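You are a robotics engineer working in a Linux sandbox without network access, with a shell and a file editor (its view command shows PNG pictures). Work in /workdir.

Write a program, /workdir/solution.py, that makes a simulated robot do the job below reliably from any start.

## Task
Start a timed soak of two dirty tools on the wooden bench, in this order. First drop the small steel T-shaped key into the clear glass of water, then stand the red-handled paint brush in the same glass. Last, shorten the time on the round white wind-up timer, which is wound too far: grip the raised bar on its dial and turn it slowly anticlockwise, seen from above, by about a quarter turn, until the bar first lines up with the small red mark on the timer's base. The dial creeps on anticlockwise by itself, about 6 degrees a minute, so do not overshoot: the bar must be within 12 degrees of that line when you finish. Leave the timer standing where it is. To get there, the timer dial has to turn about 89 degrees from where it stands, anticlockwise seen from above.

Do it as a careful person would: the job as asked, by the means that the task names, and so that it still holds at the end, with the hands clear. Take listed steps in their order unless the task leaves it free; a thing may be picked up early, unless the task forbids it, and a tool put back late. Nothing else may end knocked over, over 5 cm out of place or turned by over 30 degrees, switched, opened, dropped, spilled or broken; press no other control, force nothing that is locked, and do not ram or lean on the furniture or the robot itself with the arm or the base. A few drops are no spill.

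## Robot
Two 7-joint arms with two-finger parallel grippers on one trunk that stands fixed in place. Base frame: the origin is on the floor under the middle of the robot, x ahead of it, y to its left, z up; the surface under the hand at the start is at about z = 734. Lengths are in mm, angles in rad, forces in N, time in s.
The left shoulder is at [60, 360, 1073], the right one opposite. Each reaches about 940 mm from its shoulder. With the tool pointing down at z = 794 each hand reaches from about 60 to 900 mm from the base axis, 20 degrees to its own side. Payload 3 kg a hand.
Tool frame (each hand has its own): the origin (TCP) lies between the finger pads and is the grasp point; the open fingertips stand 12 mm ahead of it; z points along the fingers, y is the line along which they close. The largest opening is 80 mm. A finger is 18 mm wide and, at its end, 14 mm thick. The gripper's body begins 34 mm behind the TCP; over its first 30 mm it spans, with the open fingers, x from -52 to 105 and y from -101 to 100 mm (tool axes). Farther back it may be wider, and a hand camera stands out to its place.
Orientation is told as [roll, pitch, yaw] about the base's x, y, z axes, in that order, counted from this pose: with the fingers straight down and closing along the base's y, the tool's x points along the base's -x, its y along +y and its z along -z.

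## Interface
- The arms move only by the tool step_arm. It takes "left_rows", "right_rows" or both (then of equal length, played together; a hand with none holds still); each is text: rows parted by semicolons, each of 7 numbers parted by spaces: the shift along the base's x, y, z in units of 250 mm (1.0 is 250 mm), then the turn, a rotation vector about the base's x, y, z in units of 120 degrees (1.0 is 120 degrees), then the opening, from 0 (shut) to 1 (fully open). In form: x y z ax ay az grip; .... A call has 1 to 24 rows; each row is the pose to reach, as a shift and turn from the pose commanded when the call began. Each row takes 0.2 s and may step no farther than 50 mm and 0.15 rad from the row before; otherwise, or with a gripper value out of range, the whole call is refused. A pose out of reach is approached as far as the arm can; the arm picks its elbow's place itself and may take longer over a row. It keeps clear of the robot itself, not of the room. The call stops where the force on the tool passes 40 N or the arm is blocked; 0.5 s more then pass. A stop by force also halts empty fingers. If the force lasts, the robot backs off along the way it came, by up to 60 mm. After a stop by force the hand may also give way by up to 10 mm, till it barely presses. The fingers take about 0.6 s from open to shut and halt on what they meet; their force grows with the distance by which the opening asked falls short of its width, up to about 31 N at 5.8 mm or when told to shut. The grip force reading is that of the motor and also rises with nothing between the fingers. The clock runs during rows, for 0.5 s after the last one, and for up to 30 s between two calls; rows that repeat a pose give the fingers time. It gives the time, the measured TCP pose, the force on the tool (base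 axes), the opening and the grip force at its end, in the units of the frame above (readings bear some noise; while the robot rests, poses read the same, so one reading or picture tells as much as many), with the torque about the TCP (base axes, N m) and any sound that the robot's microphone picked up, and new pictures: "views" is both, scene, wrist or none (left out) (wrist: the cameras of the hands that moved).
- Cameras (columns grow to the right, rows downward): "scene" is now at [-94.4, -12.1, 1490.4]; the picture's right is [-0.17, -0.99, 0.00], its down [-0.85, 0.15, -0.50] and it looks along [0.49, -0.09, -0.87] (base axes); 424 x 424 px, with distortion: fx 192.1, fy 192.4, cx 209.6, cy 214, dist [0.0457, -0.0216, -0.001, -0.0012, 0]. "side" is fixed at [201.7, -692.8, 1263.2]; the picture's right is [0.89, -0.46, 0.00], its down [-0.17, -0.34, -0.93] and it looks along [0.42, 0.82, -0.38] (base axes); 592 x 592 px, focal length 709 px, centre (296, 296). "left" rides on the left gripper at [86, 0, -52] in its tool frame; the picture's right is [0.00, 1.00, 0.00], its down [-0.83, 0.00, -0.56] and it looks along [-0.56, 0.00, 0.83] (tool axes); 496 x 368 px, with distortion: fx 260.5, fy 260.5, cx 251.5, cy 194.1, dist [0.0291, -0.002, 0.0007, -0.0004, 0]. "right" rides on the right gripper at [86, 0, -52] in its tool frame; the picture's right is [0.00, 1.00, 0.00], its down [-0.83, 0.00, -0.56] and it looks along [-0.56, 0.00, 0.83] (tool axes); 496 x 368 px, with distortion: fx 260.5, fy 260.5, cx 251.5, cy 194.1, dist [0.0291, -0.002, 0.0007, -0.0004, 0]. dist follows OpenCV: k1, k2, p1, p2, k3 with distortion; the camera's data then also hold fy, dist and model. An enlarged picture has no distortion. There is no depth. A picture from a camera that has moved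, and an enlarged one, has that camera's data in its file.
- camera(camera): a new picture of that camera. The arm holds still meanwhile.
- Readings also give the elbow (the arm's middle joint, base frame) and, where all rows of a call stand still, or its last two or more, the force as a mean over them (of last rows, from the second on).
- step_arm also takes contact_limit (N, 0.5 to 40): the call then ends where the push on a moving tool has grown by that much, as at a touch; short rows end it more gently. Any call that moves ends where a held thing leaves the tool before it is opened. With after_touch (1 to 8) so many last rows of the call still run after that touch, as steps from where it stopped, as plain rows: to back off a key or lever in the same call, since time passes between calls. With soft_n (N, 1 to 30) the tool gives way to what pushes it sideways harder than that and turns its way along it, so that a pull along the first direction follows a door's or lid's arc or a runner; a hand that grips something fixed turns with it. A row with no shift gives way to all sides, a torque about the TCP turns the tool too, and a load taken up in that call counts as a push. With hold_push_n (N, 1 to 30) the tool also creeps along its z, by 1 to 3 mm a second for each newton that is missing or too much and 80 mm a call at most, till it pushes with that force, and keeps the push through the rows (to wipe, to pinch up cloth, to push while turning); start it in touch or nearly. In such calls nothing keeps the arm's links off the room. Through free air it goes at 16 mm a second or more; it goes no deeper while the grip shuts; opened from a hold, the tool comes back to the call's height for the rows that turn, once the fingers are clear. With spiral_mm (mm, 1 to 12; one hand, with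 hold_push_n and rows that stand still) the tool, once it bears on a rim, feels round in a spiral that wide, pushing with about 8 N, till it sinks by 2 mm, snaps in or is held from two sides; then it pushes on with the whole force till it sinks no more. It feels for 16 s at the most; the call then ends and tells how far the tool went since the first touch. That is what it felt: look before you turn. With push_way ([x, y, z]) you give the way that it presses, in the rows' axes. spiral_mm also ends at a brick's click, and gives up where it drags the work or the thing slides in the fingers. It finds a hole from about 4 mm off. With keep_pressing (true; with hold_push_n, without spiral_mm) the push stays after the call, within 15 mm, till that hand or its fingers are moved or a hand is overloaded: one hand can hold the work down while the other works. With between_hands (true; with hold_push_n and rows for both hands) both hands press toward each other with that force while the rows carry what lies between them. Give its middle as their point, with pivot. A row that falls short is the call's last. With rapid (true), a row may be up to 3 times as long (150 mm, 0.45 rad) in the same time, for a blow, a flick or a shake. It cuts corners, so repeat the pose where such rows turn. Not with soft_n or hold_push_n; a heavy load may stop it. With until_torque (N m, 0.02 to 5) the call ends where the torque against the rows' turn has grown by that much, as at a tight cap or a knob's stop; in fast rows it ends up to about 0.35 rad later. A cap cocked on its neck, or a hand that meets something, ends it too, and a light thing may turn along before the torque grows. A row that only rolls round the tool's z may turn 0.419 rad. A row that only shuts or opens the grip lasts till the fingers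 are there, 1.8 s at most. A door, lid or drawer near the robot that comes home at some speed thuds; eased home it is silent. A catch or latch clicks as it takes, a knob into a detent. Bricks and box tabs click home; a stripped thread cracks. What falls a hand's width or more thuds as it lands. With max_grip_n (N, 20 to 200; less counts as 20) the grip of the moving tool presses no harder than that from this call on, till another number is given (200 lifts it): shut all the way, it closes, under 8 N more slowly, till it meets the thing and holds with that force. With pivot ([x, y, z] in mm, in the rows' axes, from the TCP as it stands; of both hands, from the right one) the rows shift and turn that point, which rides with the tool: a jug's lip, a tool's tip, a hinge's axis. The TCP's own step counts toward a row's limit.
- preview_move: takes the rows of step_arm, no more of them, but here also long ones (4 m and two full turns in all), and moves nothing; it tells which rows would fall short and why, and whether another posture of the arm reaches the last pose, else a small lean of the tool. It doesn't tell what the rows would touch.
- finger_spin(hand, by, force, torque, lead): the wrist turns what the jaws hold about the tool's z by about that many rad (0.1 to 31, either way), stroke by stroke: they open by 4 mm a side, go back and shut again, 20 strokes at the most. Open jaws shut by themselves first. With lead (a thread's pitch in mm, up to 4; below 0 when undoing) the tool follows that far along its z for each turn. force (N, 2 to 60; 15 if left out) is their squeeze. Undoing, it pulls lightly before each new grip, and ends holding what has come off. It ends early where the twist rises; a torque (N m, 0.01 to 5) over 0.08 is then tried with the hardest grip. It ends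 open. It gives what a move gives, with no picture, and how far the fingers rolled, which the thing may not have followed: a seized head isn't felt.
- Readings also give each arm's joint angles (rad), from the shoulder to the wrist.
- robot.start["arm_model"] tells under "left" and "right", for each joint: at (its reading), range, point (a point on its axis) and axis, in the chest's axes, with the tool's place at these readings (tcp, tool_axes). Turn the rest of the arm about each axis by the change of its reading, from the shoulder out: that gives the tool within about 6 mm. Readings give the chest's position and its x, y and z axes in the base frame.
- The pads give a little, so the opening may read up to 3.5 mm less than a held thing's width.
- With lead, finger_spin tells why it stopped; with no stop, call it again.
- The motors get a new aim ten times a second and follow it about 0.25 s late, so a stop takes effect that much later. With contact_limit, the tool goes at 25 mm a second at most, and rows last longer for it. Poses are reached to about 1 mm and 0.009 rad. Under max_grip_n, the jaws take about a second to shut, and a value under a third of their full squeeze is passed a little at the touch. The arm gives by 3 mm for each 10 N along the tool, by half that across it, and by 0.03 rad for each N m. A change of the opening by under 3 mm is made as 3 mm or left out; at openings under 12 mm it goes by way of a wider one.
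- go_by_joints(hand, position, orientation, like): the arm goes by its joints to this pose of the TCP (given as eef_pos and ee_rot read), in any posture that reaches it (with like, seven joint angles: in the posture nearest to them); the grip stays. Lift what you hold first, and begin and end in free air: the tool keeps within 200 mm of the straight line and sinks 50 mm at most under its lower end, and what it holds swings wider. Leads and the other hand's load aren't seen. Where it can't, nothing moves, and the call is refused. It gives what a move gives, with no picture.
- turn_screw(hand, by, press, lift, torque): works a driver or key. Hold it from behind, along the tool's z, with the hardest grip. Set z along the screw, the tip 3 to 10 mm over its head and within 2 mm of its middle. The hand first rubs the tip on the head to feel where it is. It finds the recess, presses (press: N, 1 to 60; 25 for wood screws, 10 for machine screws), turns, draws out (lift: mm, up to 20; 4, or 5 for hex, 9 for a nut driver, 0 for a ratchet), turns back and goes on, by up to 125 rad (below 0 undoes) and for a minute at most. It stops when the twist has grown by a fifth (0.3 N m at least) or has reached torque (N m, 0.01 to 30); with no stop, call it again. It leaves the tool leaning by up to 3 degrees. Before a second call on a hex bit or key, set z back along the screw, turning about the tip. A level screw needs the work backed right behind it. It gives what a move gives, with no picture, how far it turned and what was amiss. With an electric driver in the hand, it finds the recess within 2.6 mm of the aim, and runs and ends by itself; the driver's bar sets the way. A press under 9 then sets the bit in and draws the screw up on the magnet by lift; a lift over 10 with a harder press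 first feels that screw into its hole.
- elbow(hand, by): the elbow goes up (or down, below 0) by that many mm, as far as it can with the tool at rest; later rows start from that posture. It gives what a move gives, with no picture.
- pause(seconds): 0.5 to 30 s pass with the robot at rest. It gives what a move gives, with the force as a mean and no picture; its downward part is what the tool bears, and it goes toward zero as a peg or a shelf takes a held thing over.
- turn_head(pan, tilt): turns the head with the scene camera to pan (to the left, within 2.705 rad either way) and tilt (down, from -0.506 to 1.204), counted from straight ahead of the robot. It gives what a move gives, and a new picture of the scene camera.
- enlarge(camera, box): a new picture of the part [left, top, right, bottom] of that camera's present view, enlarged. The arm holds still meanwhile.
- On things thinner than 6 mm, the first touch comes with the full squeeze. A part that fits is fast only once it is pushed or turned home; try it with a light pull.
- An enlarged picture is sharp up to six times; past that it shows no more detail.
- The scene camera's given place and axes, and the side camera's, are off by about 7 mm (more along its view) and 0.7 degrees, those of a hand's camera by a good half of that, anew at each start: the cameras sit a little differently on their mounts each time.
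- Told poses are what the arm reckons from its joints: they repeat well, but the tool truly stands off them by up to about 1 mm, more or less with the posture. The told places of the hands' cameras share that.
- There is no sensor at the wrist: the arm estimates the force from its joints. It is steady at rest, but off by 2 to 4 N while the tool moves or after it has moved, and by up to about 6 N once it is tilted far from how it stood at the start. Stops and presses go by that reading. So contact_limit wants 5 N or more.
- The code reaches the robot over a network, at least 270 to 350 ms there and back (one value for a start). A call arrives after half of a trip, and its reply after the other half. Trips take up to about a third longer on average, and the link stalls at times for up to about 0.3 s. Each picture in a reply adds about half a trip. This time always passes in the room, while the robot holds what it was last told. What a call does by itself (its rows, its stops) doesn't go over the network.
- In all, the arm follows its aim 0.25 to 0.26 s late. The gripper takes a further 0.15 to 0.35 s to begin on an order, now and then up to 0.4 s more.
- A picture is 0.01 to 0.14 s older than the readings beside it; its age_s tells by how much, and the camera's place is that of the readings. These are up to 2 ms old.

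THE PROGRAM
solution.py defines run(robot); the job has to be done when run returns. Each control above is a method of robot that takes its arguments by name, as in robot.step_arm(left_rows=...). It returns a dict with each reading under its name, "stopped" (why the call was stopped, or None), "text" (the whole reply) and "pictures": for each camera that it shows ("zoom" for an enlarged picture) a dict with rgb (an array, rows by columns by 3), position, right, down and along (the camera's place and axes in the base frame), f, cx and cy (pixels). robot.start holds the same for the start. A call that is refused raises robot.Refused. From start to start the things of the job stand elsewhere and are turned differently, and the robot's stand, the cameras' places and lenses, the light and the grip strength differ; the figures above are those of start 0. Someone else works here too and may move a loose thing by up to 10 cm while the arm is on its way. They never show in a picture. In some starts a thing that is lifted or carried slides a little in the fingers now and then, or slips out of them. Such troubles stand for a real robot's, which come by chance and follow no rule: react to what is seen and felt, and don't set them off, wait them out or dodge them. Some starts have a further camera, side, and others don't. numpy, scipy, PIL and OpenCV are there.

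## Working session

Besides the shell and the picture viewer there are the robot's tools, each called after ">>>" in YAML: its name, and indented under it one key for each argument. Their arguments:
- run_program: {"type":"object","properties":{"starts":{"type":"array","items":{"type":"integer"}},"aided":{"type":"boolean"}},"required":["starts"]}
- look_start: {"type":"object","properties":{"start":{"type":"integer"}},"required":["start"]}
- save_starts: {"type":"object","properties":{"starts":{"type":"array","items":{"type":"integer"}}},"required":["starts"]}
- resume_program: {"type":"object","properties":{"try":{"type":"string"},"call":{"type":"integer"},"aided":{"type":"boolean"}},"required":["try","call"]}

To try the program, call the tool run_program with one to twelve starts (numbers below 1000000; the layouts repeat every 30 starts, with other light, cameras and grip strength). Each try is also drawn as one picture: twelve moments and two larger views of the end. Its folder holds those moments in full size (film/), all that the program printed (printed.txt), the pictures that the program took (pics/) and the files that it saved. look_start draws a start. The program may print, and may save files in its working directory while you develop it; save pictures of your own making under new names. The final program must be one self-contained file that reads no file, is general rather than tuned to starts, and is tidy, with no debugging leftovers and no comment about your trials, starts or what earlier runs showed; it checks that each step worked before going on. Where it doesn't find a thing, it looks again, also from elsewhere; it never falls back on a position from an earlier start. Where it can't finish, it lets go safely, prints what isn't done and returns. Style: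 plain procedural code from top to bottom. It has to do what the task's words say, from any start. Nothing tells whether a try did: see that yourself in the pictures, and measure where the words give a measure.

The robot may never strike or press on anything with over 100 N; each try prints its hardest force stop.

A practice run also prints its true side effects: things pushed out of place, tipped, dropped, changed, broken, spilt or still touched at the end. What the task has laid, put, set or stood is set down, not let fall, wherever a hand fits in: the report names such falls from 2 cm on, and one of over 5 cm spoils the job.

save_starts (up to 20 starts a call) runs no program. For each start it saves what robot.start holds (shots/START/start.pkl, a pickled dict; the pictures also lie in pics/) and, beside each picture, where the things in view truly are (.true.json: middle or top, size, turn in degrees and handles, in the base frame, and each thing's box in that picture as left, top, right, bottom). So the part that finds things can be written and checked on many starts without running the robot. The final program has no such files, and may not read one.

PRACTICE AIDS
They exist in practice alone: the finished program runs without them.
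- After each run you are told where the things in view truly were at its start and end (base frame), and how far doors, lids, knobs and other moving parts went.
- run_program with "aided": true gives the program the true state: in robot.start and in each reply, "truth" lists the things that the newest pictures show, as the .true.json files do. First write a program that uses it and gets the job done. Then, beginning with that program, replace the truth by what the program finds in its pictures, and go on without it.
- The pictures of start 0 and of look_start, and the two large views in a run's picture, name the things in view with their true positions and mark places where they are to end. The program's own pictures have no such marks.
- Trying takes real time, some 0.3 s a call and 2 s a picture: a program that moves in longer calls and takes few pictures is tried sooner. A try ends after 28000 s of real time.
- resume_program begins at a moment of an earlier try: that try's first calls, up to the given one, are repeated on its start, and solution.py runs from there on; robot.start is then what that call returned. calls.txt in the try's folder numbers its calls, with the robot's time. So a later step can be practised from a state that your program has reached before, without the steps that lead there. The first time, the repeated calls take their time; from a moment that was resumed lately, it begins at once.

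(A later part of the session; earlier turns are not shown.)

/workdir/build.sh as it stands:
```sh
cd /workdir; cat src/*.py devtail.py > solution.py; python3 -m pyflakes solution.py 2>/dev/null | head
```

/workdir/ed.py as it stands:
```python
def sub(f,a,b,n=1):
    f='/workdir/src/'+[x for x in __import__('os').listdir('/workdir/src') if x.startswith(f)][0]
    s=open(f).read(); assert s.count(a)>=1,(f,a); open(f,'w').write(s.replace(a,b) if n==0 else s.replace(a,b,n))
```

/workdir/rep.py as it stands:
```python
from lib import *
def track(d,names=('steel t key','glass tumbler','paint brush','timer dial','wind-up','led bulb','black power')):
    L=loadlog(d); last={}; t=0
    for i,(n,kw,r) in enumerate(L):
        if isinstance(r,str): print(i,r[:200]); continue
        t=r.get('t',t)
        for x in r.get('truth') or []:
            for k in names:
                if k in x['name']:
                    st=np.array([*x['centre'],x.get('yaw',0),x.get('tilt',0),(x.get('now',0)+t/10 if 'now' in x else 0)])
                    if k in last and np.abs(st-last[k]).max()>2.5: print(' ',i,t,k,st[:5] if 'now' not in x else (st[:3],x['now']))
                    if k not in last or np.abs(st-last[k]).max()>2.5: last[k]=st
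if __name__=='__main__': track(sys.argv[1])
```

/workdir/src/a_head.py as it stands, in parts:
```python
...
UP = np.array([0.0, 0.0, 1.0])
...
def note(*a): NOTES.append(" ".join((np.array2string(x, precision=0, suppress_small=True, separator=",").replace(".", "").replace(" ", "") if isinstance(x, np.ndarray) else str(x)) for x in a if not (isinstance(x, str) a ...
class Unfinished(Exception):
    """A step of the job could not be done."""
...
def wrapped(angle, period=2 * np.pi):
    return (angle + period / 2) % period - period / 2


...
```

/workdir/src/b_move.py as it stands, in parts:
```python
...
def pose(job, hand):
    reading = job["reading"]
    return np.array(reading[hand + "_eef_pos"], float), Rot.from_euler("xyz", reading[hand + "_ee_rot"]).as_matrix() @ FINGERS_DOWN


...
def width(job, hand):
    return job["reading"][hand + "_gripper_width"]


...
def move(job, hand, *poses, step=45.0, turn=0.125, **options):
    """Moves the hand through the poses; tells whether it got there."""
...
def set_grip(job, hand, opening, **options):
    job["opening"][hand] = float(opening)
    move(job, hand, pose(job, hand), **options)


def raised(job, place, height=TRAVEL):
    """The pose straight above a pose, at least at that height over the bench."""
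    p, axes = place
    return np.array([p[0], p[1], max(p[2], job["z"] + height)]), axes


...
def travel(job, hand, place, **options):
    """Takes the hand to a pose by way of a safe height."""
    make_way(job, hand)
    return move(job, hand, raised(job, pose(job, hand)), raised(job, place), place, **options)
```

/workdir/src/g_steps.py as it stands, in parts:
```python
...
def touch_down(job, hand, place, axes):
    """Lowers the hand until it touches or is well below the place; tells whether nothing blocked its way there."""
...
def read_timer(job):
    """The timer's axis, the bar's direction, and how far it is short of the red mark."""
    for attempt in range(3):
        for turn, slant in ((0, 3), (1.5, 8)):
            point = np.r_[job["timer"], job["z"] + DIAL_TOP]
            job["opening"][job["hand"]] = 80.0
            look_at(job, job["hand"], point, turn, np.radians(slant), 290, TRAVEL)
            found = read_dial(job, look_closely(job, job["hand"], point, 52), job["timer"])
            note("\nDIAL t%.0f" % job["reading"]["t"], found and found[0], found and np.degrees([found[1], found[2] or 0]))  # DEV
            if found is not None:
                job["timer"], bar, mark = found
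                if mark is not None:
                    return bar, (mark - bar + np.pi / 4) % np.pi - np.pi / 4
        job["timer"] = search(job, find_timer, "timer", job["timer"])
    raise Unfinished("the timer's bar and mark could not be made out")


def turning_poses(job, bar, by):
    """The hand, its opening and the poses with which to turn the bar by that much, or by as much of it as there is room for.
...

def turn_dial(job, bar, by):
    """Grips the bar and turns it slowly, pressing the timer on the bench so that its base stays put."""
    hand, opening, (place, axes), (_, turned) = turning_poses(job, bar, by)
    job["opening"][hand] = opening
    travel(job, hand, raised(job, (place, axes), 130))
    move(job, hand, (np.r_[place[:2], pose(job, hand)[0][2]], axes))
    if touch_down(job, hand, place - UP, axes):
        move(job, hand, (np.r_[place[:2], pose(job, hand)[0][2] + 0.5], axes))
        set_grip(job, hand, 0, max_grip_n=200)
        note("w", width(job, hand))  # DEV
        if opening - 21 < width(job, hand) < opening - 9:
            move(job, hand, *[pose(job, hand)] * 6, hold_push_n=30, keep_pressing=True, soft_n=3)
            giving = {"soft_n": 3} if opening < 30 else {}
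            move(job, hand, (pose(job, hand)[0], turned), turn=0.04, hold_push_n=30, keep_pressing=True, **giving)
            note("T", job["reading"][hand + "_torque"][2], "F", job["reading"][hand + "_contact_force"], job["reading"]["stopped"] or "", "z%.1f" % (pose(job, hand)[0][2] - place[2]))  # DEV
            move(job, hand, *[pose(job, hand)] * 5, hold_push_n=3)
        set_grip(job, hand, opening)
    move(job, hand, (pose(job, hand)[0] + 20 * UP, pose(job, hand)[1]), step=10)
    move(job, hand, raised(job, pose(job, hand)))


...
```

>>> run_program:
  starts: [216,234,238,239,235,211]
  aided: true

```text
start 216: the program ran to its end; ended at 225 s after 110 calls; force stops 0; side effects: none; picture: runs/030_start216/film.png
truly, at the start (base frame, mm): small steel t key middle [695.0, 35.0, 738.0], turned -6.0 degrees; glass tumbler middle [595.0, 42.0, 780.0], turned -90.0 degrees; medium red paint brush middle [641.0, 167.0, 741.0], turned 31.0 degrees; timer dial middle [717.0, -63.0, 763.0], turned to 268.9 degrees (shut 0.0, open 330.0); keyboard power slider middle [676.0, -145.0, 751.0], slid to 0.0 (shut 0.0, open 5.0); brown capacitor middle [690.0, -165.0, 757.0], turned -64.0 degrees; black webbing strap middle [616.0, 312.0, 743.0], its own corners [[614.0, 185.0, 735.0], [606.0, 345.0, 747.0], [587.0, 368.0, 741.0], [584.0, 192.0, 735.0]], 88% lying open; brown capacitor middle [699.0, -160.0, 757.0], turned -63.0 degrees; grey aaa battery middle [691.0, -111.0, 747.0], turned -63.0 degrees; pale grey light switch middle [627.0, 348.0, 740.0], turned -73.0 degrees; black and red screwdriver middle [661.0, -332.0, 749.0], turned -53.0 degrees; green aaa battery middle [711.0, -150.0, 747.0], turned -63.0 degrees; black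 keyboard middle [696.0, -221.0, 745.0], turned -63.0 degrees; round wind-up timer middle [717.0, -63.0, 747.0], turned -63.0 degrees; big led bulb middle [720.0, 165.0, 766.0], turned -76.0 degrees; blue bottle opener middle [746.0, 307.0, 736.0], turned -150.0 degrees
truly, at the end (base frame, mm): small steel t key middle [594.0, 43.0, 750.0], turned -48.0 degrees; glass tumbler middle [595.0, 42.0, 780.0], turned -90.0 degrees; medium red paint brush middle [572.0, 69.0, 832.0], turned -49.0 degrees; timer dial middle [714.0, -63.0, 763.0], turned to 181.6 degrees (shut 0.0, open 330.0); junction box lid middle [582.0, -409.0, 758.0], turned -134.0 degrees; white junction box middle [579.0, -405.0, 745.0], turned -134.0 degrees; black aerial middle [570.0, 500.0, 740.0], turned -90.0 degrees; blue plastic clip middle [599.0, -548.0, 744.0], turned -90.0 degrees; pale grey light switch middle [627.0, 348.0, 740.0], turned -73.0 degrees; black webbing strap middle [616.0, 312.0, 743.0], its own corners [[614.0, 185.0, 735.0], [606.0, 345.0, 747.0], [587.0, 368.0, 741.0], [584.0, 192.0, 735.0]], 88% lying open; black and red screwdriver middle [661.0, -332.0, 749.0], turned -53.0 degrees; clear case lid middle [752.0, -450.0, 760.0], turned to -0.0 degrees (shut 0.0, open 150.0); white card insert middle [630.0, 660.0, 763.0], turned -167.0 degrees; round yellow sticker middle [746.0, 520.0, 762.0], its own corners [[735.0, 531.0, 762.0], [735.0, 509.0, 762.0], [761.0, 509.0, 762.0], [761.0, 531.0, 762.0]], 100% lying open; small black speaker middle [744.0, -444.0, 746.0], turned 174.0 degrees; black trim bar middle [688.0, 607.0, 741.0], turned -159.0 degrees
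truly, parts that move: timer dial turns from 0 (shut) to 330 (open) degrees: 268.9 at the start, 181.6 to 268.9 on the way, 181.6 at the end; keyboard power slider slides from 0 (shut) to 5 (open) mm: 0 at the start, 0 to 0 on the way, 0 at the end; clear case lid turns from 0 (shut) to 150 (open) degrees: -0 at the start, -0 to -0 on the way, -0 at the end; keyboard battery spring slides from 0 (shut) to 6 (open) mm: 2.6 at the start, 2.6 to 2.6 on the way, 2.6 at the end; carriage guide rod slides from 0 (shut) to 26 (open) mm: 0 at the start, 0 to 0 on the way, 0 at the end

start 234: the program ran to its end; ended at 196 s after 96 calls; force stops 0; side effects: none; picture: runs/030_start234/film.png
truly, at the start (base frame, mm): small steel t key middle [711.0, -8.0, 738.0], turned 10.0 degrees; glass tumbler middle [595.0, -8.0, 780.0], turned -90.0 degrees; medium red paint brush middle [641.0, 116.0, 741.0], turned 31.0 degrees; timer dial middle [717.0, -113.0, 763.0], turned to 268.8 degrees (shut 0.0, open 330.0); brown capacitor middle [690.0, -215.0, 757.0], turned -64.0 degrees; keyboard power slider middle [676.0, -195.0, 751.0], slid to 0.0 (shut 0.0, open 5.0); brown capacitor middle [699.0, -211.0, 757.0], turned -63.0 degrees; grey aaa battery middle [691.0, -161.0, 747.0], turned -63.0 degrees; green aaa battery middle [711.0, -200.0, 747.0], turned -63.0 degrees; round wind-up timer middle [717.0, -113.0, 747.0], turned -63.0 degrees; black webbing strap middle [617.0, 261.0, 743.0], its own corners [[614.0, 134.0, 735.0], [606.0, 294.0, 747.0], [587.0, 318.0, 741.0], [584.0, 141.0, 735.0]], 88% lying open; black keyboard middle [696.0, -271.0, 745.0], turned -63.0 degrees; pale grey light switch middle [627.0, 298.0, 740.0], turned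 -73.0 degrees; black and red screwdriver middle [661.0, -382.0, 749.0], turned -53.0 degrees; black lens carriage middle [798.0, -225.0, 748.0], turned -90.0 degrees; carriage guide rod middle [791.0, -295.0, 752.0], slid to 0.0 (shut 0.0, open 26.0)
truly, at the end (base frame, mm): small steel t key middle [594.0, -8.0, 750.0], turned -43.0 degrees; glass tumbler middle [595.0, -8.0, 780.0], turned -90.0 degrees; medium red paint brush middle [572.0, 20.0, 832.0], turned -49.0 degrees; timer dial middle [719.0, -113.0, 763.0], turned to 183.1 degrees (shut 0.0, open 330.0); junction box lid middle [582.0, -459.0, 758.0], turned -134.0 degrees; black aerial middle [570.0, 450.0, 740.0], turned -90.0 degrees; white junction box middle [579.0, -455.0, 745.0], turned -134.0 degrees; black and red screwdriver middle [661.0, -382.0, 749.0], turned -53.0 degrees; blue plastic clip middle [599.0, -598.0, 744.0], turned -90.0 degrees; white card insert middle [630.0, 610.0, 763.0], turned -167.0 degrees; pale grey light switch middle [627.0, 298.0, 740.0], turned -73.0 degrees; black trim bar middle [688.0, 557.0, 741.0], turned -159.0 degrees; black webbing strap middle [617.0, 262.0, 743.0], its own corners [[614.0, 134.0, 735.0], [606.0, 295.0, 747.0], [587.0, 318.0, 741.0], [584.0, 141.0, 735.0]], 88% lying open; round yellow sticker middle [746.0, 470.0, 762.0], its own corners [[735.0, 481.0, 762.0], [735.0, 459.0, 762.0], [761.0, 459.0, 762.0], [761.0, 481.0, 762.0]], 100% lying open; clear case lid middle [752.0, -500.0, 760.0], turned to -0.0 degrees (shut 0.0, open 150.0); small black speaker middle [744.0, -494.0, 746.0], turned 174.0 degrees
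truly, parts that move: timer dial turns from 0 (shut) to 330 (open) degrees: 268.8 at the start, 183.1 to 268.8 on the way, 183.1 at the end; keyboard power slider slides from 0 (shut) to 5 (open) mm: 0 at the start, 0 to 0 on the way, 0 at the end; carriage guide rod slides from 0 (shut) to 26 (open) mm: 0 at the start, 0 to 0 on the way, 0 at the end; clear case lid turns from 0 (shut) to 150 (open) degrees: -0 at the start, -0 to -0 on the way, -0 at the end; keyboard battery spring slides from 0 (shut) to 6 (open) mm: 2.6 at the start, 2.6 to 2.6 on the way, 2.6 at the end

start 238: the program ran to its end; ended at 320 s after 153 calls; force stops 0; side effects: none; picture: runs/030_start238/film.png
truly, at the start (base frame, mm): small steel t key middle [702.0, -12.0, 738.0], turned -117.0 degrees; glass tumbler middle [595.0, -8.0, 780.0], turned -90.0 degrees; medium red paint brush middle [641.0, 116.0, 741.0], turned 31.0 degrees; timer dial middle [717.0, -113.0, 763.0], turned to 268.8 degrees (shut 0.0, open 330.0); brown capacitor middle [690.0, -215.0, 757.0], turned -64.0 degrees; keyboard power slider middle [676.0, -195.0, 751.0], slid to 0.0 (shut 0.0, open 5.0); brown capacitor middle [699.0, -211.0, 757.0], turned -63.0 degrees; black and red screwdriver middle [661.0, -382.0, 749.0], turned -53.0 degrees; grey aaa battery middle [691.0, -161.0, 747.0], turned -63.0 degrees; green aaa battery middle [711.0, -200.0, 747.0], turned -63.0 degrees; black keyboard middle [696.0, -271.0, 745.0], turned -63.0 degrees; round wind-up timer middle [717.0, -113.0, 747.0], turned -63.0 degrees; black webbing strap middle [617.0, 261.0, 743.0], its own corners [[614.0, 134.0, 735.0], [606.0, 294.0, 747.0], [587.0, 318.0, 741.0], [584.0, 141.0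, 735.0]], 88% lying open; pale grey light switch middle [627.0, 298.0, 740.0], turned -73.0 degrees; carriage guide rod middle [791.0, -295.0, 752.0], slid to 0.0 (shut 0.0, open 26.0); junction box lid middle [582.0, -459.0, 758.0], turned -134.0 degrees
truly, at the end (base frame, mm): small steel t key middle [596.0, -7.0, 750.0], turned -141.0 degrees; glass tumbler middle [595.0, -8.0, 780.0], turned -90.0 degrees; medium red paint brush middle [578.0, 20.0, 829.0], turned -58.0 degrees; timer dial middle [715.0, -113.0, 763.0], turned to 181.4 degrees (shut 0.0, open 330.0); junction box lid middle [582.0, -459.0, 758.0], turned -134.0 degrees; black aerial middle [570.0, 450.0, 740.0], turned -90.0 degrees; white junction box middle [579.0, -455.0, 745.0], turned -134.0 degrees; black and red screwdriver middle [661.0, -382.0, 749.0], turned -53.0 degrees; blue plastic clip middle [599.0, -598.0, 744.0], turned -90.0 degrees; white card insert middle [630.0, 610.0, 763.0], turned -167.0 degrees; pale grey light switch middle [627.0, 298.0, 740.0], turned -73.0 degrees; black trim bar middle [688.0, 557.0, 741.0], turned -159.0 degrees; black webbing strap middle [616.0, 262.0, 743.0], its own corners [[614.0, 134.0, 735.0], [606.0, 295.0, 747.0], [587.0, 318.0, 741.0], [584.0, 141.0, 735.0]], 87% lying open; round yellow sticker middle [746.0, 470.0, 762.0], its own corners [[735.0, 481.0, 762.0], [735.0, 459.0, 762.0], [761.0, 459.0, 762.0], [761.0, 481.0, 762.0]], 100% lying open; clear case lid middle [752.0, -500.0, 760.0], turned to -0.0 degrees (shut 0.0, open 150.0); small black speaker middle [744.0, -494.0, 746.0], turned 174.0 degrees
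truly, parts that move: timer dial turns from 0 (shut) to 330 (open) degrees: 268.8 at the start, 181.4 to 268.8 on the way, 181.4 at the end; keyboard power slider slides from 0 (shut) to 5 (open) mm: 0 at the start, 0 to 0 on the way, 0 at the end; carriage guide rod slides from 0 (shut) to 26 (open) mm: 0 at the start, 0 to 0 on the way, 0 at the end; clear case lid turns from 0 (shut) to 150 (open) degrees: -0 at the start, -0 to -0 on the way, -0 at the end; keyboard battery spring slides from 0 (shut) to 6 (open) mm: 2.6 at the start, 2.6 to 2.6 on the way, 2.6 at the end; pale grey light switch rocker turns from -6 (shut) to 6 (open) degrees: -6 at the start, -6 to -6 on the way, -6 at the end; perfume bottle sprayer slides from 0 (shut) to 2 (open) mm: -0 at the start, -0 to -0 on the way, -0 at the end

start 239: the program ran to its end; ended at 225 s after 110 calls; force stops 0; side effects: none; picture: runs/030_start239/film.png
truly, at the start (base frame, mm): small steel t key middle [709.0, -20.0, 738.0], turned -177.0 degrees; glass tumbler middle [608.0, -22.0, 780.0], turned -92.0 degrees; medium red paint brush middle [641.0, 116.0, 741.0], turned 31.0 degrees; timer dial middle [717.0, -113.0, 763.0], turned to 268.8 degrees (shut 0.0, open 330.0); brown capacitor middle [690.0, -215.0, 757.0], turned -64.0 degrees; keyboard power slider middle [676.0, -195.0, 751.0], slid to 0.0 (shut 0.0, open 5.0); brown capacitor middle [699.0, -211.0, 757.0], turned -63.0 degrees; grey aaa battery middle [691.0, -161.0, 747.0], turned -63.0 degrees; green aaa battery middle [711.0, -200.0, 747.0], turned -63.0 degrees; black keyboard middle [696.0, -271.0, 745.0], turned -63.0 degrees; black and red screwdriver middle [661.0, -382.0, 749.0], turned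 -53.0 degrees; round wind-up timer middle [717.0, -113.0, 747.0], turned -63.0 degrees; black webbing strap middle [617.0, 261.0, 743.0], its own corners [[614.0, 134.0, 735.0], [606.0, 294.0, 747.0], [587.0, 318.0, 741.0], [584.0, 141.0, 735.0]], 88% lying open; pale grey light switch middle [627.0, 298.0, 740.0], turned -73.0 degrees; carriage guide rod middle [791.0, -295.0, 752.0], slid to 0.0 (shut 0.0, open 26.0); black lens carriage middle [798.0, -225.0, 748.0], turned -90.0 degrees
truly, at the end (base frame, mm): small steel t key middle [610.0, -23.0, 750.0], turned 171.0 degrees; glass tumbler middle [608.0, -22.0, 780.0], turned -92.0 degrees; medium red paint brush middle [586.0, 5.0, 830.0], turned -52.0 degrees; timer dial middle [718.0, -111.0, 763.0], turned to 181.3 degrees (shut 0.0, open 330.0); junction box lid middle [582.0, -459.0, 758.0], turned -134.0 degrees; black aerial middle [570.0, 450.0, 740.0], turned -90.0 degrees; white junction box middle [579.0, -455.0, 745.0], turned -134.0 degrees; black and red screwdriver middle [661.0, -382.0, 749.0], turned -53.0 degrees; blue plastic clip middle [599.0, -598.0, 744.0], turned -90.0 degrees; white card insert middle [630.0, 610.0, 763.0], turned -167.0 degrees; pale grey light switch middle [627.0, 298.0, 740.0], turned -73.0 degrees; black trim bar middle [688.0, 557.0, 741.0], turned -159.0 degrees; black webbing strap middle [617.0, 262.0, 743.0], its own corners [[614.0, 134.0, 735.0], [606.0, 295.0, 747.0], [587.0, 318.0, 741.0], [584.0, 141.0, 735.0]], 88% lying open; round yellow sticker middle [746.0, 470.0, 762.0], its own corners [[735.0, 481.0, 762.0], [735.0, 459.0, 762.0], [761.0, 459.0, 762.0], [761.0, 481.0, 762.0]], 100% lying open; clear case lid middle [752.0, -500.0, 760.0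], turned to -0.0 degrees (shut 0.0, open 150.0); small black speaker middle [744.0, -494.0, 746.0], turned 174.0 degrees
truly, parts that move: timer dial turns from 0 (shut) to 330 (open) degrees: 268.8 at the start, 181.3 to 268.8 on the way, 181.3 at the end; keyboard power slider slides from 0 (shut) to 5 (open) mm: 0 at the start, 0 to 0 on the way, 0 at the end; carriage guide rod slides from 0 (shut) to 26 (open) mm: 0 at the start, 0 to 0 on the way, 0 at the end; clear case lid turns from 0 (shut) to 150 (open) degrees: -0 at the start, -0 to -0 on the way, -0 at the end; keyboard battery spring slides from 0 (shut) to 6 (open) mm: 2.6 at the start, 2.6 to 2.6 on the way, 2.6 at the end; perfume bottle sprayer slides from 0 (shut) to 2 (open) mm: -0 at the start, -0 to -0 on the way, -0 at the end

start 235: the program ran to its end; ended at 210 s after 99 calls; force stops 0; side effects: none; picture: runs/030_start235/film.png
truly, at the start (base frame, mm): small steel t key middle [667.0, -11.0, 738.0], turned 90.0 degrees; glass tumbler middle [595.0, -8.0, 780.0], turned -90.0 degrees; medium red paint brush middle [641.0, 116.0, 741.0], turned 31.0 degrees; timer dial middle [717.0, -113.0, 763.0], turned to 268.9 degrees (shut 0.0, open 330.0); brown capacitor middle [690.0, -215.0, 757.0], turned -64.0 degrees; brown capacitor middle [699.0, -211.0, 757.0], turned -63.0 degrees; keyboard power slider middle [676.0, -195.0, 751.0], slid to 0.0 (shut 0.0, open 5.0); green aaa battery middle [711.0, -200.0, 747.0], turned -63.0 degrees; grey aaa battery middle [691.0, -161.0, 747.0], turned -63.0 degrees; black keyboard middle [696.0, -271.0, 745.0], turned -63.0 degrees; round wind-up timer middle [717.0, -113.0, 747.0], turned -63.0 degrees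; black and red screwdriver middle [661.0, -382.0, 749.0], turned -53.0 degrees; carriage guide rod middle [791.0, -295.0, 752.0], slid to 0.0 (shut 0.0, open 26.0); black lens carriage middle [798.0, -225.0, 748.0], turned -90.0 degrees; black webbing strap middle [617.0, 261.0, 743.0], its own corners [[614.0, 134.0, 735.0], [606.0, 294.0, 747.0], [587.0, 318.0, 741.0], [584.0, 141.0, 735.0]], 88% lying open; pale grey light switch middle [627.0, 298.0, 740.0], turned -73.0 degrees
truly, at the end (base frame, mm): small steel t key middle [594.0, -10.0, 750.0], turned 116.0 degrees; glass tumbler middle [595.0, -8.0, 780.0], turned -90.0 degrees; medium red paint brush middle [576.0, 20.0, 831.0], turned -55.0 degrees; timer dial middle [715.0, -113.0, 763.0], turned to 181.3 degrees (shut 0.0, open 330.0); junction box lid middle [582.0, -459.0, 758.0], turned -134.0 degrees; black aerial middle [570.0, 450.0, 740.0], turned -90.0 degrees; white junction box middle [579.0, -455.0, 745.0], turned -134.0 degrees; black and red screwdriver middle [661.0, -382.0, 749.0], turned -53.0 degrees; blue plastic clip middle [599.0, -598.0, 744.0], turned -90.0 degrees; white card insert middle [630.0, 610.0, 763.0], turned -167.0 degrees; pale grey light switch middle [627.0, 298.0, 740.0], turned -73.0 degrees; black trim bar middle [688.0, 557.0, 741.0], turned -159.0 degrees; black webbing strap middle [617.0, 261.0, 743.0], its own corners [[614.0, 134.0, 735.0], [606.0, 294.0, 747.0], [587.0, 318.0, 741.0], [584.0, 141.0, 735.0]], 88% lying open; round yellow sticker middle [746.0, 470.0, 762.0], its own corners [[735.0, 481.0, 762.0], [735.0, 459.0, 762.0], [761.0, 459.0, 762.0], [761.0, 481.0, 762.0]], 100% lying open; clear case lid middle [752.0, -500.0, 760.0], turned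 to -0.0 degrees (shut 0.0, open 150.0); small black speaker middle [744.0, -494.0, 746.0], turned 174.0 degrees
truly, parts that move: timer dial turns from 0 (shut) to 330 (open) degrees: 268.9 at the start, 181.3 to 268.9 on the way, 181.3 at the end; keyboard power slider slides from 0 (shut) to 5 (open) mm: 0 at the start, 0 to 0 on the way, 0 at the end; carriage guide rod slides from 0 (shut) to 26 (open) mm: 0 at the start, 0 to 0 on the way, 0 at the end; clear case lid turns from 0 (shut) to 150 (open) degrees: -0 at the start, -0 to -0 on the way, -0 at the end; keyboard battery spring slides from 0 (shut) to 6 (open) mm: 2.6 at the start, 2.6 to 2.6 on the way, 2.6 at the end

start 211: the program ran to its end; ended at 202 s after 101 calls; force stops 0; side effects: none; picture: runs/030_start211/film.png
truly, at the start (base frame, mm): small steel t key middle [602.0, -79.0, 738.0], turned -5.0 degrees; glass tumbler middle [595.0, -8.0, 780.0], turned -90.0 degrees; medium red paint brush middle [641.0, 116.0, 741.0], turned 31.0 degrees; timer dial middle [717.0, -113.0, 763.0], turned to 268.9 degrees (shut 0.0, open 330.0); keyboard power slider middle [676.0, -195.0, 751.0], slid to 0.0 (shut 0.0, open 5.0); brown capacitor middle [690.0, -215.0, 757.0], turned -64.0 degrees; brown capacitor middle [699.0, -211.0, 757.0], turned -63.0 degrees; black and red screwdriver middle [661.0, -382.0, 749.0], turned -53.0 degrees; grey aaa battery middle [691.0, -161.0, 747.0], turned -63.0 degrees; green aaa battery middle [711.0, -200.0, 747.0], turned -63.0 degrees; black keyboard middle [696.0, -271.0, 745.0], turned -63.0 degrees; black webbing strap middle [617.0, 261.0, 743.0], its own corners [[614.0, 134.0, 735.0], [606.0, 294.0, 747.0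], [587.0, 318.0, 741.0], [584.0, 141.0, 735.0]], 88% lying open; black power adapter middle [651.0, 61.0, 749.0], turned 176.0 degrees; round wind-up timer middle [717.0, -113.0, 747.0], turned -63.0 degrees; pale grey light switch middle [627.0, 298.0, 740.0], turned -73.0 degrees; junction box lid middle [582.0, -459.0, 758.0], turned -134.0 degrees
truly, at the end (base frame, mm): small steel t key middle [594.0, -7.0, 750.0], turned -30.0 degrees; glass tumbler middle [595.0, -8.0, 780.0], turned -90.0 degrees; medium red paint brush middle [572.0, 20.0, 832.0], turned -50.0 degrees; timer dial middle [716.0, -111.0, 763.0], turned to 183.7 degrees (shut 0.0, open 330.0); junction box lid middle [582.0, -459.0, 758.0], turned -134.0 degrees; black aerial middle [570.0, 450.0, 740.0], turned -90.0 degrees; white junction box middle [579.0, -455.0, 745.0], turned -134.0 degrees; black and red screwdriver middle [661.0, -382.0, 749.0], turned -53.0 degrees; blue plastic clip middle [599.0, -598.0, 744.0], turned -90.0 degrees; white card insert middle [630.0, 610.0, 763.0], turned -167.0 degrees; pale grey light switch middle [627.0, 298.0, 740.0], turned -73.0 degrees; black trim bar middle [688.0, 557.0, 741.0], turned -159.0 degrees; black webbing strap middle [617.0, 262.0, 743.0], its own corners [[614.0, 134.0, 735.0], [606.0, 295.0, 747.0], [587.0, 318.0, 741.0], [584.0, 141.0, 735.0]], 88% lying open; round yellow sticker middle [746.0, 470.0, 762.0], its own corners [[735.0, 481.0, 762.0], [735.0, 459.0, 762.0], [761.0, 459.0, 762.0], [761.0, 481.0, 762.0]], 100% lying open; clear case lid middle [752.0, -500.0, 760.0], turned to -0.0 degrees (shut 0.0, open 150.0); white power adapter middle [746.0, 471.0, 748.0], turned -90.0 degrees
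truly, parts that move: timer dial turns from 0 (shut) to 330 (open) degrees: 268.9 at the start, 183.7 to 268.9 on the way, 183.7 at the end; keyboard power slider slides from 0 (shut) to 5 (open) mm: 0 at the start, 0 to 0 on the way, 0 at the end; clear case lid turns from 0 (shut) to 150 (open) degrees: -0 at the start, -0 to -0 on the way, -0 at the end; keyboard battery spring slides from 0 (shut) to 6 (open) mm: 2.6 at the start, 2.6 to 2.6 on the way, 2.6 at the end; carriage guide rod slides from 0 (shut) to 26 (open) mm: 0 at the start, 0 to 0 on the way, 0 at the end
```

```bash
cd /workdir && for s in 238 216 239 235 211; do echo "== $s"; cut -c1-560 runs/030_start$s/notes.txt | head -9; done; python3 rep.py runs/030_start238 | grep -v "dial" | tail -32
```

```text
== 238

KEY t48 [701,-11,738] [0.85]; near True; r m7 s57; a-2 s-20 p0 y43 o24 r9; seen [-0,-0] [0.87]; touch -0.9; w 0.0 F22 up0.0; EMPTY; G [-1,0] [0.57]; 
KEY t97 [758,-22,738] [0.84]; r m6 s21; a4 s-20 p-18 y-139 o24 r8; touch -2.0; w 4.7 F32 up0.5; EMPTY; G [1,0] [0.54]; 
KEY t138 [776,1,738] [0.84]; r m7 s61; a4 s-10 p27 y32 o21 r8; touch -1.6; w 4.7 F30 up0.0; glass [0,0] [0.58]; drop [0,-10] r46; rim [-1,-0] [0.69]; in [2,0] [0.81]; 
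BRUSH t172 [557,66,740] [0.71]; r m7 s56; a27 s24 p-15 y55 o36 r4; seen 1.9 [0.95]; touch 1.6; w 17.2 F31 up-0.4; EMPTY; G [-1,-0] [0.6]; 
BRUSH t208 [564,55,740] [0.78]; r m11 s82; a40 s-4 p-5 y56 o28 r4; touch -1.1; w 20.0 F31 up-0.2; glass [0,1] [0.51]; lean 120 n0; watch 170; watch 120; held [0,7,-4] [0.87]; rim [1,-1] [0.7]; low 2 none; held [1,0,-4] [0.66]; rim [1,-2] [0.52]; end [9,-15,13]; end [12,-23,14]; 
DIAL t281 [716,-112] [56,117]; r m29 s93; q0 p0 sh1.0 r12; touch -1.4; w 4.7; T 0.0 F [1.7, -1.0, 31.6] z-2.9; 
DIAL t315 [714,-112] [115,117]
== 216

KEY t48 [695,36,742] [0.86]; r m6 s3; a4 s-20 p18 y153 o24 r8; seen [2,0] [0.83]; touch -2.9; w 4.5 F38 up0.6; glass [-1,1] [0.49]; drop [0,-20] r40; rim [-0,1] [0.59]; in [-2,2] [0.81]; 
BRUSH t90 [561,115,743] [0.56]; r m4 s39; a27 s24 p-10 y55 o34 r1; seen 4.9 [0.95]; touch -2.9; w 18.3 F38 up-0.4; glass [0,1] [0.62]; lean 120 n0; watch 170; watch 120; held [-2,0,1] [0.89]; rim [-1,-1] [0.75]; low 5; held [-0,0,-4] [0.68]; rim [-0,-2] [0.5]; end [10,-16,14]; end [16,-23,16]; 
DIAL t161 [717,-61] [44,117]; r m29 s72; q0 p0 sh1.0 r13; touch -3.3; w 4.5; T 0.1 F [2.5, 1.9, 30.6] z-4.6; 
DIAL t195 [716,-61] [116,127]; r m29 s73; q0 p0 sh1.0 r20; touch -3.2; w 4.5; T 0.01 F [1.4, -1.2, 27.9] z-4.4; 
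DIAL t221 [714,-61] [126,128]
== 239

KEY t46 [710,-22,740] [0.86]; r m8 s30; a-2 s-10 p9 y-187 o21 r8; seen [1,0] [0.83]; touch -1.6; w 4.8 F31 up0.0; glass [-1,1] [0.49]; drop [-15,-30] r33; rim [-0,0] [0.61]; in [0,-1] [0.84]; 
BRUSH t88 [558,65,742] [0.67]; r m7 s71; a30 s20 p-10 y51 o31 r2; seen 2.2 [0.95]; touch -1.6; w 19.8 F31 up0.2; glass [1,-0] [0.51]; lean 120 n0; watch 170; watch 120; held [-0,-7,-7] [0.85]; rim [-0,-0] [0.71]; low 10; low 9; held [-2,2,-6] [0.68]; rim [-1,-1] [0.59]; end [13,-16,16]; end [15,-22,16]; 
DIAL t161 [717,-113] [44,117]; r m19 s92; q1 p0 sh1.0 r13; touch -2.1; w 37.2; T -0.17 F [2.2, 1.2, 30.5] z-3.3; 
DIAL t190 [717,-113] [92,139]; r m29 s92; q0 p0 sh1.0 r13; touch -2.1; w 4.8; T -0.19 F [2.8, -0.2, 31.3] z-3.4; 
DIAL t221 [717,-111] [138,140]
== 235

KEY t48 [666,-12,738] [0.82]; near True; r m-5 s80; a-8 s30 p-27 y299 o25 r0; seen [-0,-0] [0.83]; touch -0.6; w 1.9 F40 up0.9; glass [0,-0] [0.67]; drop [0,0] r51; rim [-0,1] [0.69]; in [-0,-3] [0.84]; 
BRUSH t99 [556,65,741] [0.7]; r m7 s57; a27 s24 p-15 y55 o36 r4; seen 3.7 [0.94]; touch 0.5; w 17.0 F40 up-0.7; glass [0,1] [0.58]; lean 120 n0; watch 170; watch 120; held [-6,9,-3] [0.84]; rim [-0,-0] [0.78]; low 8; held [2,-1,-8] [0.68]; rim [-1,-0] [0.56]; end [10,-19,18]; end [13,-23,17]; 
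DIAL t172 [717,-113] [46,117]; r m29 s92; q0 p0 sh1.0 r12; touch -0.9; w 4.4; T 0.02 F [1.2, 1.2, 30.0] z-1.9; 
DIAL t206 [714,-112] [115,118]
== 211

KEY t46 [602,-78,737] [0.79]; near True; r m-2 s105; a10 s-20 p-27 y-25 o21 r1; seen [-0,-0] [0.81]; touch 1.4; w 4.6 F43 up0.1; glass [2,-0] [0.62]; drop [0,0] r52; rim [-1,-1] [0.66]; in [-1,1] [0.86]; 
BRUSH t95 [556,66,738] [0.69]; r m7 s38; a27 s24 p-20 y55 o34 r4; seen 4.1 [0.94]; touch 1.5; w 17.2 F43 up-0.2; glass [-1,-0] [0.62]; lean 120 n0; watch 170; watch 120; held [-5,9,-4] [0.89]; rim [1,0] [0.72]; low 12; low 12; held [1,-1,-3] [0.71]; rim [1,0] [0.54]; end [7,-14,21]; end [14,-25,21]; 
DIAL t166 [717,-113] [45,117]; r m29 s92; q0 p0 sh1.0 r14; touch 1.3; w 4.6; T 0.04 F [1.7, 1.5, 28.9] z0.1; 
DIAL t198 [716,-111] [115,120]
  35 79.4 steel t key [ 760.  -22.  738. -120.    0.]
  56 119.1 steel t key [ 760.  -22.  738. -140.    0.]
  57 121.2 steel t key [ 765.  -16.  746. -139.   11.]
  58 122.1 steel t key [ 776.    1.  738. -137.    0.]
  74 155.4 steel t key [ 777.    1.  738. -149.    1.]
  75 157.3 steel t key [ 777.    1.  767. -149.    0.]
  76 159.0 steel t key [ 777.    1.  864. -149.    0.]
  77 161.1 steel t key [ 620.    9.  898. -149.   31.]
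  79 163.3 steel t key [ 595.   -6.  863. -149.   37.]
  80 165.5 steel t key [ 595.   -7.  830. -149.   37.]
  82 167.8 steel t key [ 596.   -7.  750. -141.    0.]
  91 189.5 black power [654.  61. 749. 176.   0.]
  92 190.9 black power [658.  61. 749. 175.   0.]
  93 192.4 paint brush [619. 146. 744.  60.   4.]
  94 194.3 paint brush [620. 146. 774.  59.   4.]
  95 195.6 paint brush [613. 140. 741.  60.   2.]
  111 230.6 paint brush [613. 140. 772.  59.   2.]
  112 233.7 paint brush [ 612.  139. 1028.   59.    2.]
  113 235.4 paint brush [ 642.   67. 1031.   59.    2.]
  116 242.0 paint brush [611.  16. 966. -18.  59.]
  117 244.3 paint brush [585.  14. 958. -50.  73.]
  125 255.5 paint brush [582.  15. 937. -57.  75.]
  126 260.7 paint brush [581.  17. 835. -59.  62.]
  130 264.9 paint brush [578.  20. 829. -59.  55.]
  147 306.8 wind-up [ 713. -114.  747.  -63.    0.]
```

```bash
cd /workdir && for d in runs/018* runs/02[2-8]* runs/030*; do python3 - "$d" <<'E'
import sys,re
d=sys.argv[1]
try: t=open(d+'/notes.txt').read()
except Exception: sys.exit()
m=re.findall(r'DIAL t\d+ \[\d+,-?\d+\] \[(-?\d+),(-?\d+)\](?:;.*? (q\d))?',t)
if m and (len(m)>2 or int(m[-1][1])>121): print(d[5:], ' '.join('%s/%s %s'%x for x in m))
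E
done; tail -8 runs/030_start239/calls.txt | tr '\n' ';'
```

```text
018_start110 46/117 q1 115/151 q0 150/152 
023_start190 45/117 q1 93/129 q0 128/129 
023_start200 45/117 q1 92/136 q0 135/137 
024_start207 44/117 q1 92/119 q0 118/119 
028_start216 47/117 q0 116/130 q0 128/131 
030_start216 44/117 q0 116/127 q0 126/128 
030_start239 44/117 q1 92/139 q0 138/140 
103 212.0 s step_arm;104 213.8 s step_arm;105 215.7 s step_arm;106 216.8 s step_arm;107 218.4 s step_arm;108 220.7 s step_arm;109 221.0 s enlarge;110 225.0 s step_arm;
```

```bash
cd /workdir && python3 - <<'E'
from ed import sub
sub('g','''    """The timer's axis, the bar's direction, and how far it is short of the red mark."""''','''    """The directions of the bar and of the red mark."""''')
sub('g','''                    return bar, (mark - bar + np.pi / 4) % np.pi - np.pi / 4
''','''                    return bar, mark
''')
s=open('src/g_steps.py').read()
i=s.index('def turn_dial(job')
s=s[:i]+'''def turn_bar(job, bar, by, pressed):
    """Grips the bar and turns it slowly. While the timer is pressed on the bench its base stays put; else the base turns along."""
    hand, opening, (place, axes), (_, turned) = turning_poses(job, bar, by)
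    job["opening"][hand] = opening
    travel(job, hand, raised(job, (place, axes), 130))
    move(job, hand, (np.r_[place[:2], pose(job, hand)[0][2]], axes))
    if touch_down(job, hand, place - UP, axes):
        move(job, hand, (np.r_[place[:2], pose(job, hand)[0][2] + (0.5 if pressed else 2.0)], axes))
        set_grip(job, hand, 0, max_grip_n=200)
        note("w", width(job, hand))  # DEV
        gripped = opening - 21 < width(job, hand) < opening - 9
        if gripped and pressed:
            move(job, hand, *[pose(job, hand)] * 6, hold_push_n=30, keep_pressing=True, soft_n=3)
            giving = {"soft_n": 3} if opening < 30 else {}
            move(job, hand, (pose(job, hand)[0], turned), turn=0.04, hold_push_n=30, keep_pressing=True, **giving)
            note("T", job["reading"][hand + "_torque"][2], "F", job["reading"][hand + "_contact_force"], job["reading"]["stopped"] or "", "z%.1f" % (pose(job, hand)[0][2] - place[2]))  # DEV
            move(job, hand, *[pose(job, hand)] * 5, hold_push_n=3)
        elif gripped:
            move(job, hand, (pose(job, hand)[0], turned), turn=0.04)
        set_grip(job, hand, opening)
    move(job, hand, (pose(job, hand)[0] + 20 * UP, pose(job, hand)[1]), step=10)
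    move(job, hand, raised(job, pose(job, hand)))


def set_timer(job):
    """Turns the bar to the mark; if the base has slipped round on the way, the timer is put straight again."""
    bar, mark = read_timer(job)
    straight, creep = mark, np.radians(1.5)
    for _ in range(7):
        short, askew = wrapped(mark - bar - np.pi / 4, np.pi) + np.pi / 4, wrapped(mark - straight)
        if abs(short) > np.radians(7):
            turn_bar(job, bar + creep, short - creep - np.radians(3), True)
        elif abs(askew) > np.radians(15):
            turn_bar(job, bar + creep, -askew, False)
        else:
            return
        bar, mark = read_timer(job)
    raise Unfinished("the timer did not come to stand with its bar at the mark")
'''
open('src/g_steps.py','w').write(s)
E
sh build.sh
```

```text
(no output)
```

>>> run_program:
  starts: [239,230,220]
  aided: true

```text
start 239: the program ran to its end; ended at 243 s after 121 calls; force stops 0; side effects: none; picture: runs/031_start239/film.png
truly, at the start (base frame, mm): small steel t key middle [709.0, -20.0, 738.0], turned -177.0 degrees; glass tumbler middle [608.0, -22.0, 780.0], turned -92.0 degrees; medium red paint brush middle [641.0, 116.0, 741.0], turned 31.0 degrees; timer dial middle [717.0, -113.0, 763.0], turned to 268.8 degrees (shut 0.0, open 330.0); brown capacitor middle [690.0, -215.0, 757.0], turned -64.0 degrees; keyboard power slider middle [676.0, -195.0, 751.0], slid to 0.0 (shut 0.0, open 5.0); brown capacitor middle [699.0, -211.0, 757.0], turned -63.0 degrees; grey aaa battery middle [691.0, -161.0, 747.0], turned -63.0 degrees; green aaa battery middle [711.0, -200.0, 747.0], turned -63.0 degrees; black keyboard middle [696.0, -271.0, 745.0], turned -63.0 degrees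; black and red screwdriver middle [661.0, -382.0, 749.0], turned -53.0 degrees; round wind-up timer middle [717.0, -113.0, 747.0], turned -63.0 degrees; black webbing strap middle [617.0, 261.0, 743.0], its own corners [[614.0, 134.0, 735.0], [606.0, 294.0, 747.0], [587.0, 318.0, 741.0], [584.0, 141.0, 735.0]], 88% lying open; pale grey light switch middle [627.0, 298.0, 740.0], turned -73.0 degrees; carriage guide rod middle [791.0, -295.0, 752.0], slid to 0.0 (shut 0.0, open 26.0); black lens carriage middle [798.0, -225.0, 748.0], turned -90.0 degrees
truly, at the end (base frame, mm): small steel t key middle [609.0, -23.0, 750.0], turned 152.0 degrees; glass tumbler middle [608.0, -22.0, 780.0], turned -92.0 degrees; medium red paint brush middle [589.0, 6.0, 831.0], turned -56.0 degrees; timer dial middle [716.0, -112.0, 763.0], turned to 180.8 degrees (shut 0.0, open 330.0); junction box lid middle [582.0, -459.0, 758.0], turned -134.0 degrees; black aerial middle [570.0, 450.0, 740.0], turned -90.0 degrees; white junction box middle [579.0, -455.0, 745.0], turned -134.0 degrees; black and red screwdriver middle [661.0, -382.0, 749.0], turned -53.0 degrees; blue plastic clip middle [599.0, -598.0, 744.0], turned -90.0 degrees; white card insert middle [630.0, 610.0, 763.0], turned -167.0 degrees; pale grey light switch middle [627.0, 298.0, 740.0], turned -73.0 degrees; black webbing strap middle [617.0, 262.0, 743.0], its own corners [[614.0, 134.0, 735.0], [606.0, 295.0, 747.0], [587.0, 318.0, 741.0], [584.0, 141.0, 735.0]], 88% lying open; black trim bar middle [688.0, 557.0, 741.0], turned -159.0 degrees; round yellow sticker middle [746.0, 470.0, 762.0], its own corners [[735.0, 481.0, 762.0], [735.0, 459.0, 762.0], [761.0, 459.0, 762.0], [761.0, 481.0, 762.0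]], 100% lying open; clear case lid middle [752.0, -500.0, 760.0], turned to -0.0 degrees (shut 0.0, open 150.0); small black speaker middle [744.0, -494.0, 746.0], turned 174.0 degrees
truly, parts that move: timer dial turns from 0 (shut) to 330 (open) degrees: 268.8 at the start, 180.8 to 268.8 on the way, 180.8 at the end; keyboard power slider slides from 0 (shut) to 5 (open) mm: 0 at the start, 0 to 0 on the way, 0 at the end; carriage guide rod slides from 0 (shut) to 26 (open) mm: 0 at the start, 0 to 0 on the way, 0 at the end; clear case lid turns from 0 (shut) to 150 (open) degrees: -0 at the start, -0 to -0 on the way, -0 at the end; keyboard battery spring slides from 0 (shut) to 6 (open) mm: 2.6 at the start, 2.6 to 2.6 on the way, 2.6 at the end

start 230: the program ran to its end; ended at 235 s after 114 calls; force stops 0; side effects: none; picture: runs/031_start230/film.png
truly, at the start (base frame, mm): small steel t key middle [733.0, 33.0, 738.0], turned -99.0 degrees; glass tumbler middle [653.0, 5.0, 780.0], turned 168.0 degrees; medium red paint brush middle [691.0, 166.0, 741.0], turned 31.0 degrees; timer dial middle [767.0, -63.0, 763.0], turned to 268.9 degrees (shut 0.0, open 330.0); black webbing strap middle [667.0, 311.0, 743.0], its own corners [[664.0, 184.0, 735.0], [656.0, 344.0, 747.0], [637.0, 368.0, 741.0], [634.0, 191.0, 735.0]], 88% lying open; pale grey light switch middle [677.0, 348.0, 740.0], turned -73.0 degrees; black and red screwdriver middle [711.0, -332.0, 749.0], turned -53.0 degrees; keyboard power slider middle [726.0, -145.0, 751.0], slid to 0.0 (shut 0.0, open 5.0); brown capacitor middle [740.0, -165.0, 757.0], turned -64.0 degrees; brown capacitor middle [749.0, -161.0, 757.0], turned -63.0 degrees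; grey aaa battery middle [741.0, -111.0, 747.0], turned -63.0 degrees; black power adapter middle [701.0, 111.0, 749.0], turned 176.0 degrees; junction box lid middle [632.0, -409.0, 758.0], turned -134.0 degrees; green aaa battery middle [761.0, -150.0, 747.0], turned -63.0 degrees; black keyboard middle [746.0, -221.0, 745.0], turned -63.0 degrees; black aerial middle [620.0, 500.0, 740.0], turned -90.0 degrees
truly, at the end (base frame, mm): small steel t key middle [654.0, 5.0, 750.0], turned -138.0 degrees; glass tumbler middle [653.0, 5.0, 780.0], turned 168.0 degrees; medium red paint brush middle [636.0, 33.0, 829.0], turned -58.0 degrees; timer dial middle [766.0, -61.0, 763.0], turned to 182.0 degrees (shut 0.0, open 330.0); junction box lid middle [632.0, -409.0, 758.0], turned -134.0 degrees; white junction box middle [629.0, -405.0, 745.0], turned -134.0 degrees; black aerial middle [620.0, 500.0, 740.0], turned -90.0 degrees; blue plastic clip middle [649.0, -548.0, 744.0], turned -90.0 degrees; pale grey light switch middle [677.0, 348.0, 740.0], turned -73.0 degrees; black webbing strap middle [667.0, 311.0, 743.0], its own corners [[664.0, 184.0, 735.0], [656.0, 344.0, 747.0], [637.0, 368.0, 741.0], [634.0, 191.0, 735.0]], 88% lying open; black and red screwdriver middle [711.0, -332.0, 749.0], turned -53.0 degrees; clear case lid middle [802.0, -450.0, 760.0], turned to -0.0 degrees (shut 0.0, open 150.0); round yellow sticker middle [796.0, 520.0, 762.0], its own corners [[785.0, 531.0, 762.0], [785.0, 509.0, 762.0], [811.0, 509.0, 762.0], [811.0, 531.0, 762.0]], 100% lying open; white card insert middle [680.0, 660.0, 763.0], turned -167.0 degrees; small black speaker middle [794.0, -444.0, 746.0], turned 174.0 degrees; marker cap middle [669.0,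 -672.0, 744.0], turned 82.0 degrees
truly, parts that move: timer dial turns from 0 (shut) to 330 (open) degrees: 268.9 at the start, 182 to 268.9 on the way, 182 at the end; keyboard power slider slides from 0 (shut) to 5 (open) mm: 0 at the start, 0 to 0 on the way, 0 at the end; clear case lid turns from 0 (shut) to 150 (open) degrees: -0 at the start, -0 to -0 on the way, -0 at the end; keyboard battery spring slides from 0 (shut) to 6 (open) mm: 2.6 at the start, 2.6 to 2.6 on the way, 2.6 at the end; carriage guide rod slides from 0 (shut) to 26 (open) mm: 0 at the start, 0 to 0 on the way, 0 at the end

start 220: the program ran to its end; ended at 261 s after 126 calls; force stops 0; side effects: none; picture: runs/031_start220/film.png
truly, at the start (base frame, mm): small steel t key middle [727.0, -11.0, 738.0], turned 80.0 degrees; glass tumbler middle [641.0, -43.0, 780.0], turned 26.0 degrees; medium red paint brush middle [691.0, 116.0, 741.0], turned 31.0 degrees; timer dial middle [767.0, -113.0, 763.0], turned to 268.9 degrees (shut 0.0, open 330.0); keyboard power slider middle [726.0, -195.0, 751.0], slid to 0.0 (shut 0.0, open 5.0); brown capacitor middle [740.0, -215.0, 757.0], turned -64.0 degrees; black and red screwdriver middle [711.0, -382.0, 749.0], turned -53.0 degrees; brown capacitor middle [749.0, -211.0, 757.0], turned -63.0 degrees; grey aaa battery middle [741.0, -161.0, 747.0], turned -63.0 degrees; black keyboard middle [746.0, -271.0, 745.0], turned -63.0 degrees; green aaa battery middle [761.0, -200.0, 747.0], turned -63.0 degrees; black webbing strap middle [667.0, 261.0, 743.0], its own corners [[664.0, 134.0, 735.0], [656.0, 294.0, 747.0], [637.0, 318.0, 741.0], [634.0, 141.0, 735.0]], 88% lying open; junction box lid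 middle [632.0, -459.0, 758.0], turned -134.0 degrees; round wind-up timer middle [767.0, -113.0, 747.0], turned -63.0 degrees; pale grey light switch middle [677.0, 298.0, 740.0], turned -73.0 degrees; white junction box middle [629.0, -455.0, 745.0], turned -134.0 degrees
truly, at the end (base frame, mm): small steel t key middle [640.0, -44.0, 750.0], turned 58.0 degrees; glass tumbler middle [641.0, -43.0, 780.0], turned 26.0 degrees; medium red paint brush middle [625.0, -14.0, 828.0], turned -61.0 degrees; timer dial middle [765.0, -112.0, 763.0], turned to 180.6 degrees (shut 0.0, open 330.0); junction box lid middle [632.0, -459.0, 758.0], turned -134.0 degrees; black aerial middle [620.0, 450.0, 740.0], turned -90.0 degrees; white junction box middle [629.0, -455.0, 745.0], turned -134.0 degrees; black and red screwdriver middle [711.0, -382.0, 749.0], turned -53.0 degrees; blue plastic clip middle [649.0, -598.0, 744.0], turned -90.0 degrees; white card insert middle [680.0, 610.0, 763.0], turned -167.0 degrees; pale grey light switch middle [677.0, 298.0, 740.0], turned -73.0 degrees; black trim bar middle [738.0, 557.0, 741.0], turned -159.0 degrees; black webbing strap middle [667.0, 261.0, 743.0], its own corners [[664.0, 134.0, 735.0], [656.0, 294.0, 747.0], [637.0, 318.0, 741.0], [634.0, 141.0, 735.0]], 88% lying open; round yellow sticker middle [796.0, 470.0, 762.0], its own corners [[785.0, 481.0, 762.0], [785.0, 459.0, 762.0], [811.0, 459.0, 762.0], [811.0, 481.0, 762.0]], 100% lying open; clear case lid middle [802.0, -500.0, 760.0], turned to -0.0 degrees (shut 0.0, open 150.0); small black speaker middle [794.0, -494.0, 746.0], turned 174.0 degrees
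truly, parts that move: timer dial turns from 0 (shut) to 330 (open) degrees: 268.9 at the start, 180.6 to 268.9 on the way, 180.6 at the end; keyboard power slider slides from 0 (shut) to 5 (open) mm: 0 at the start, 0 to 0 on the way, 0 at the end; clear case lid turns from 0 (shut) to 150 (open) degrees: -0 at the start, -0 to -0 on the way, -0 at the end; keyboard battery spring slides from 0 (shut) to 6 (open) mm: 2.6 at the start, 2.6 to 2.6 on the way, 2.6 at the end; carriage guide rod slides from 0 (shut) to 26 (open) mm: 0 at the start, 0 to 0 on the way, 0 at the end
```

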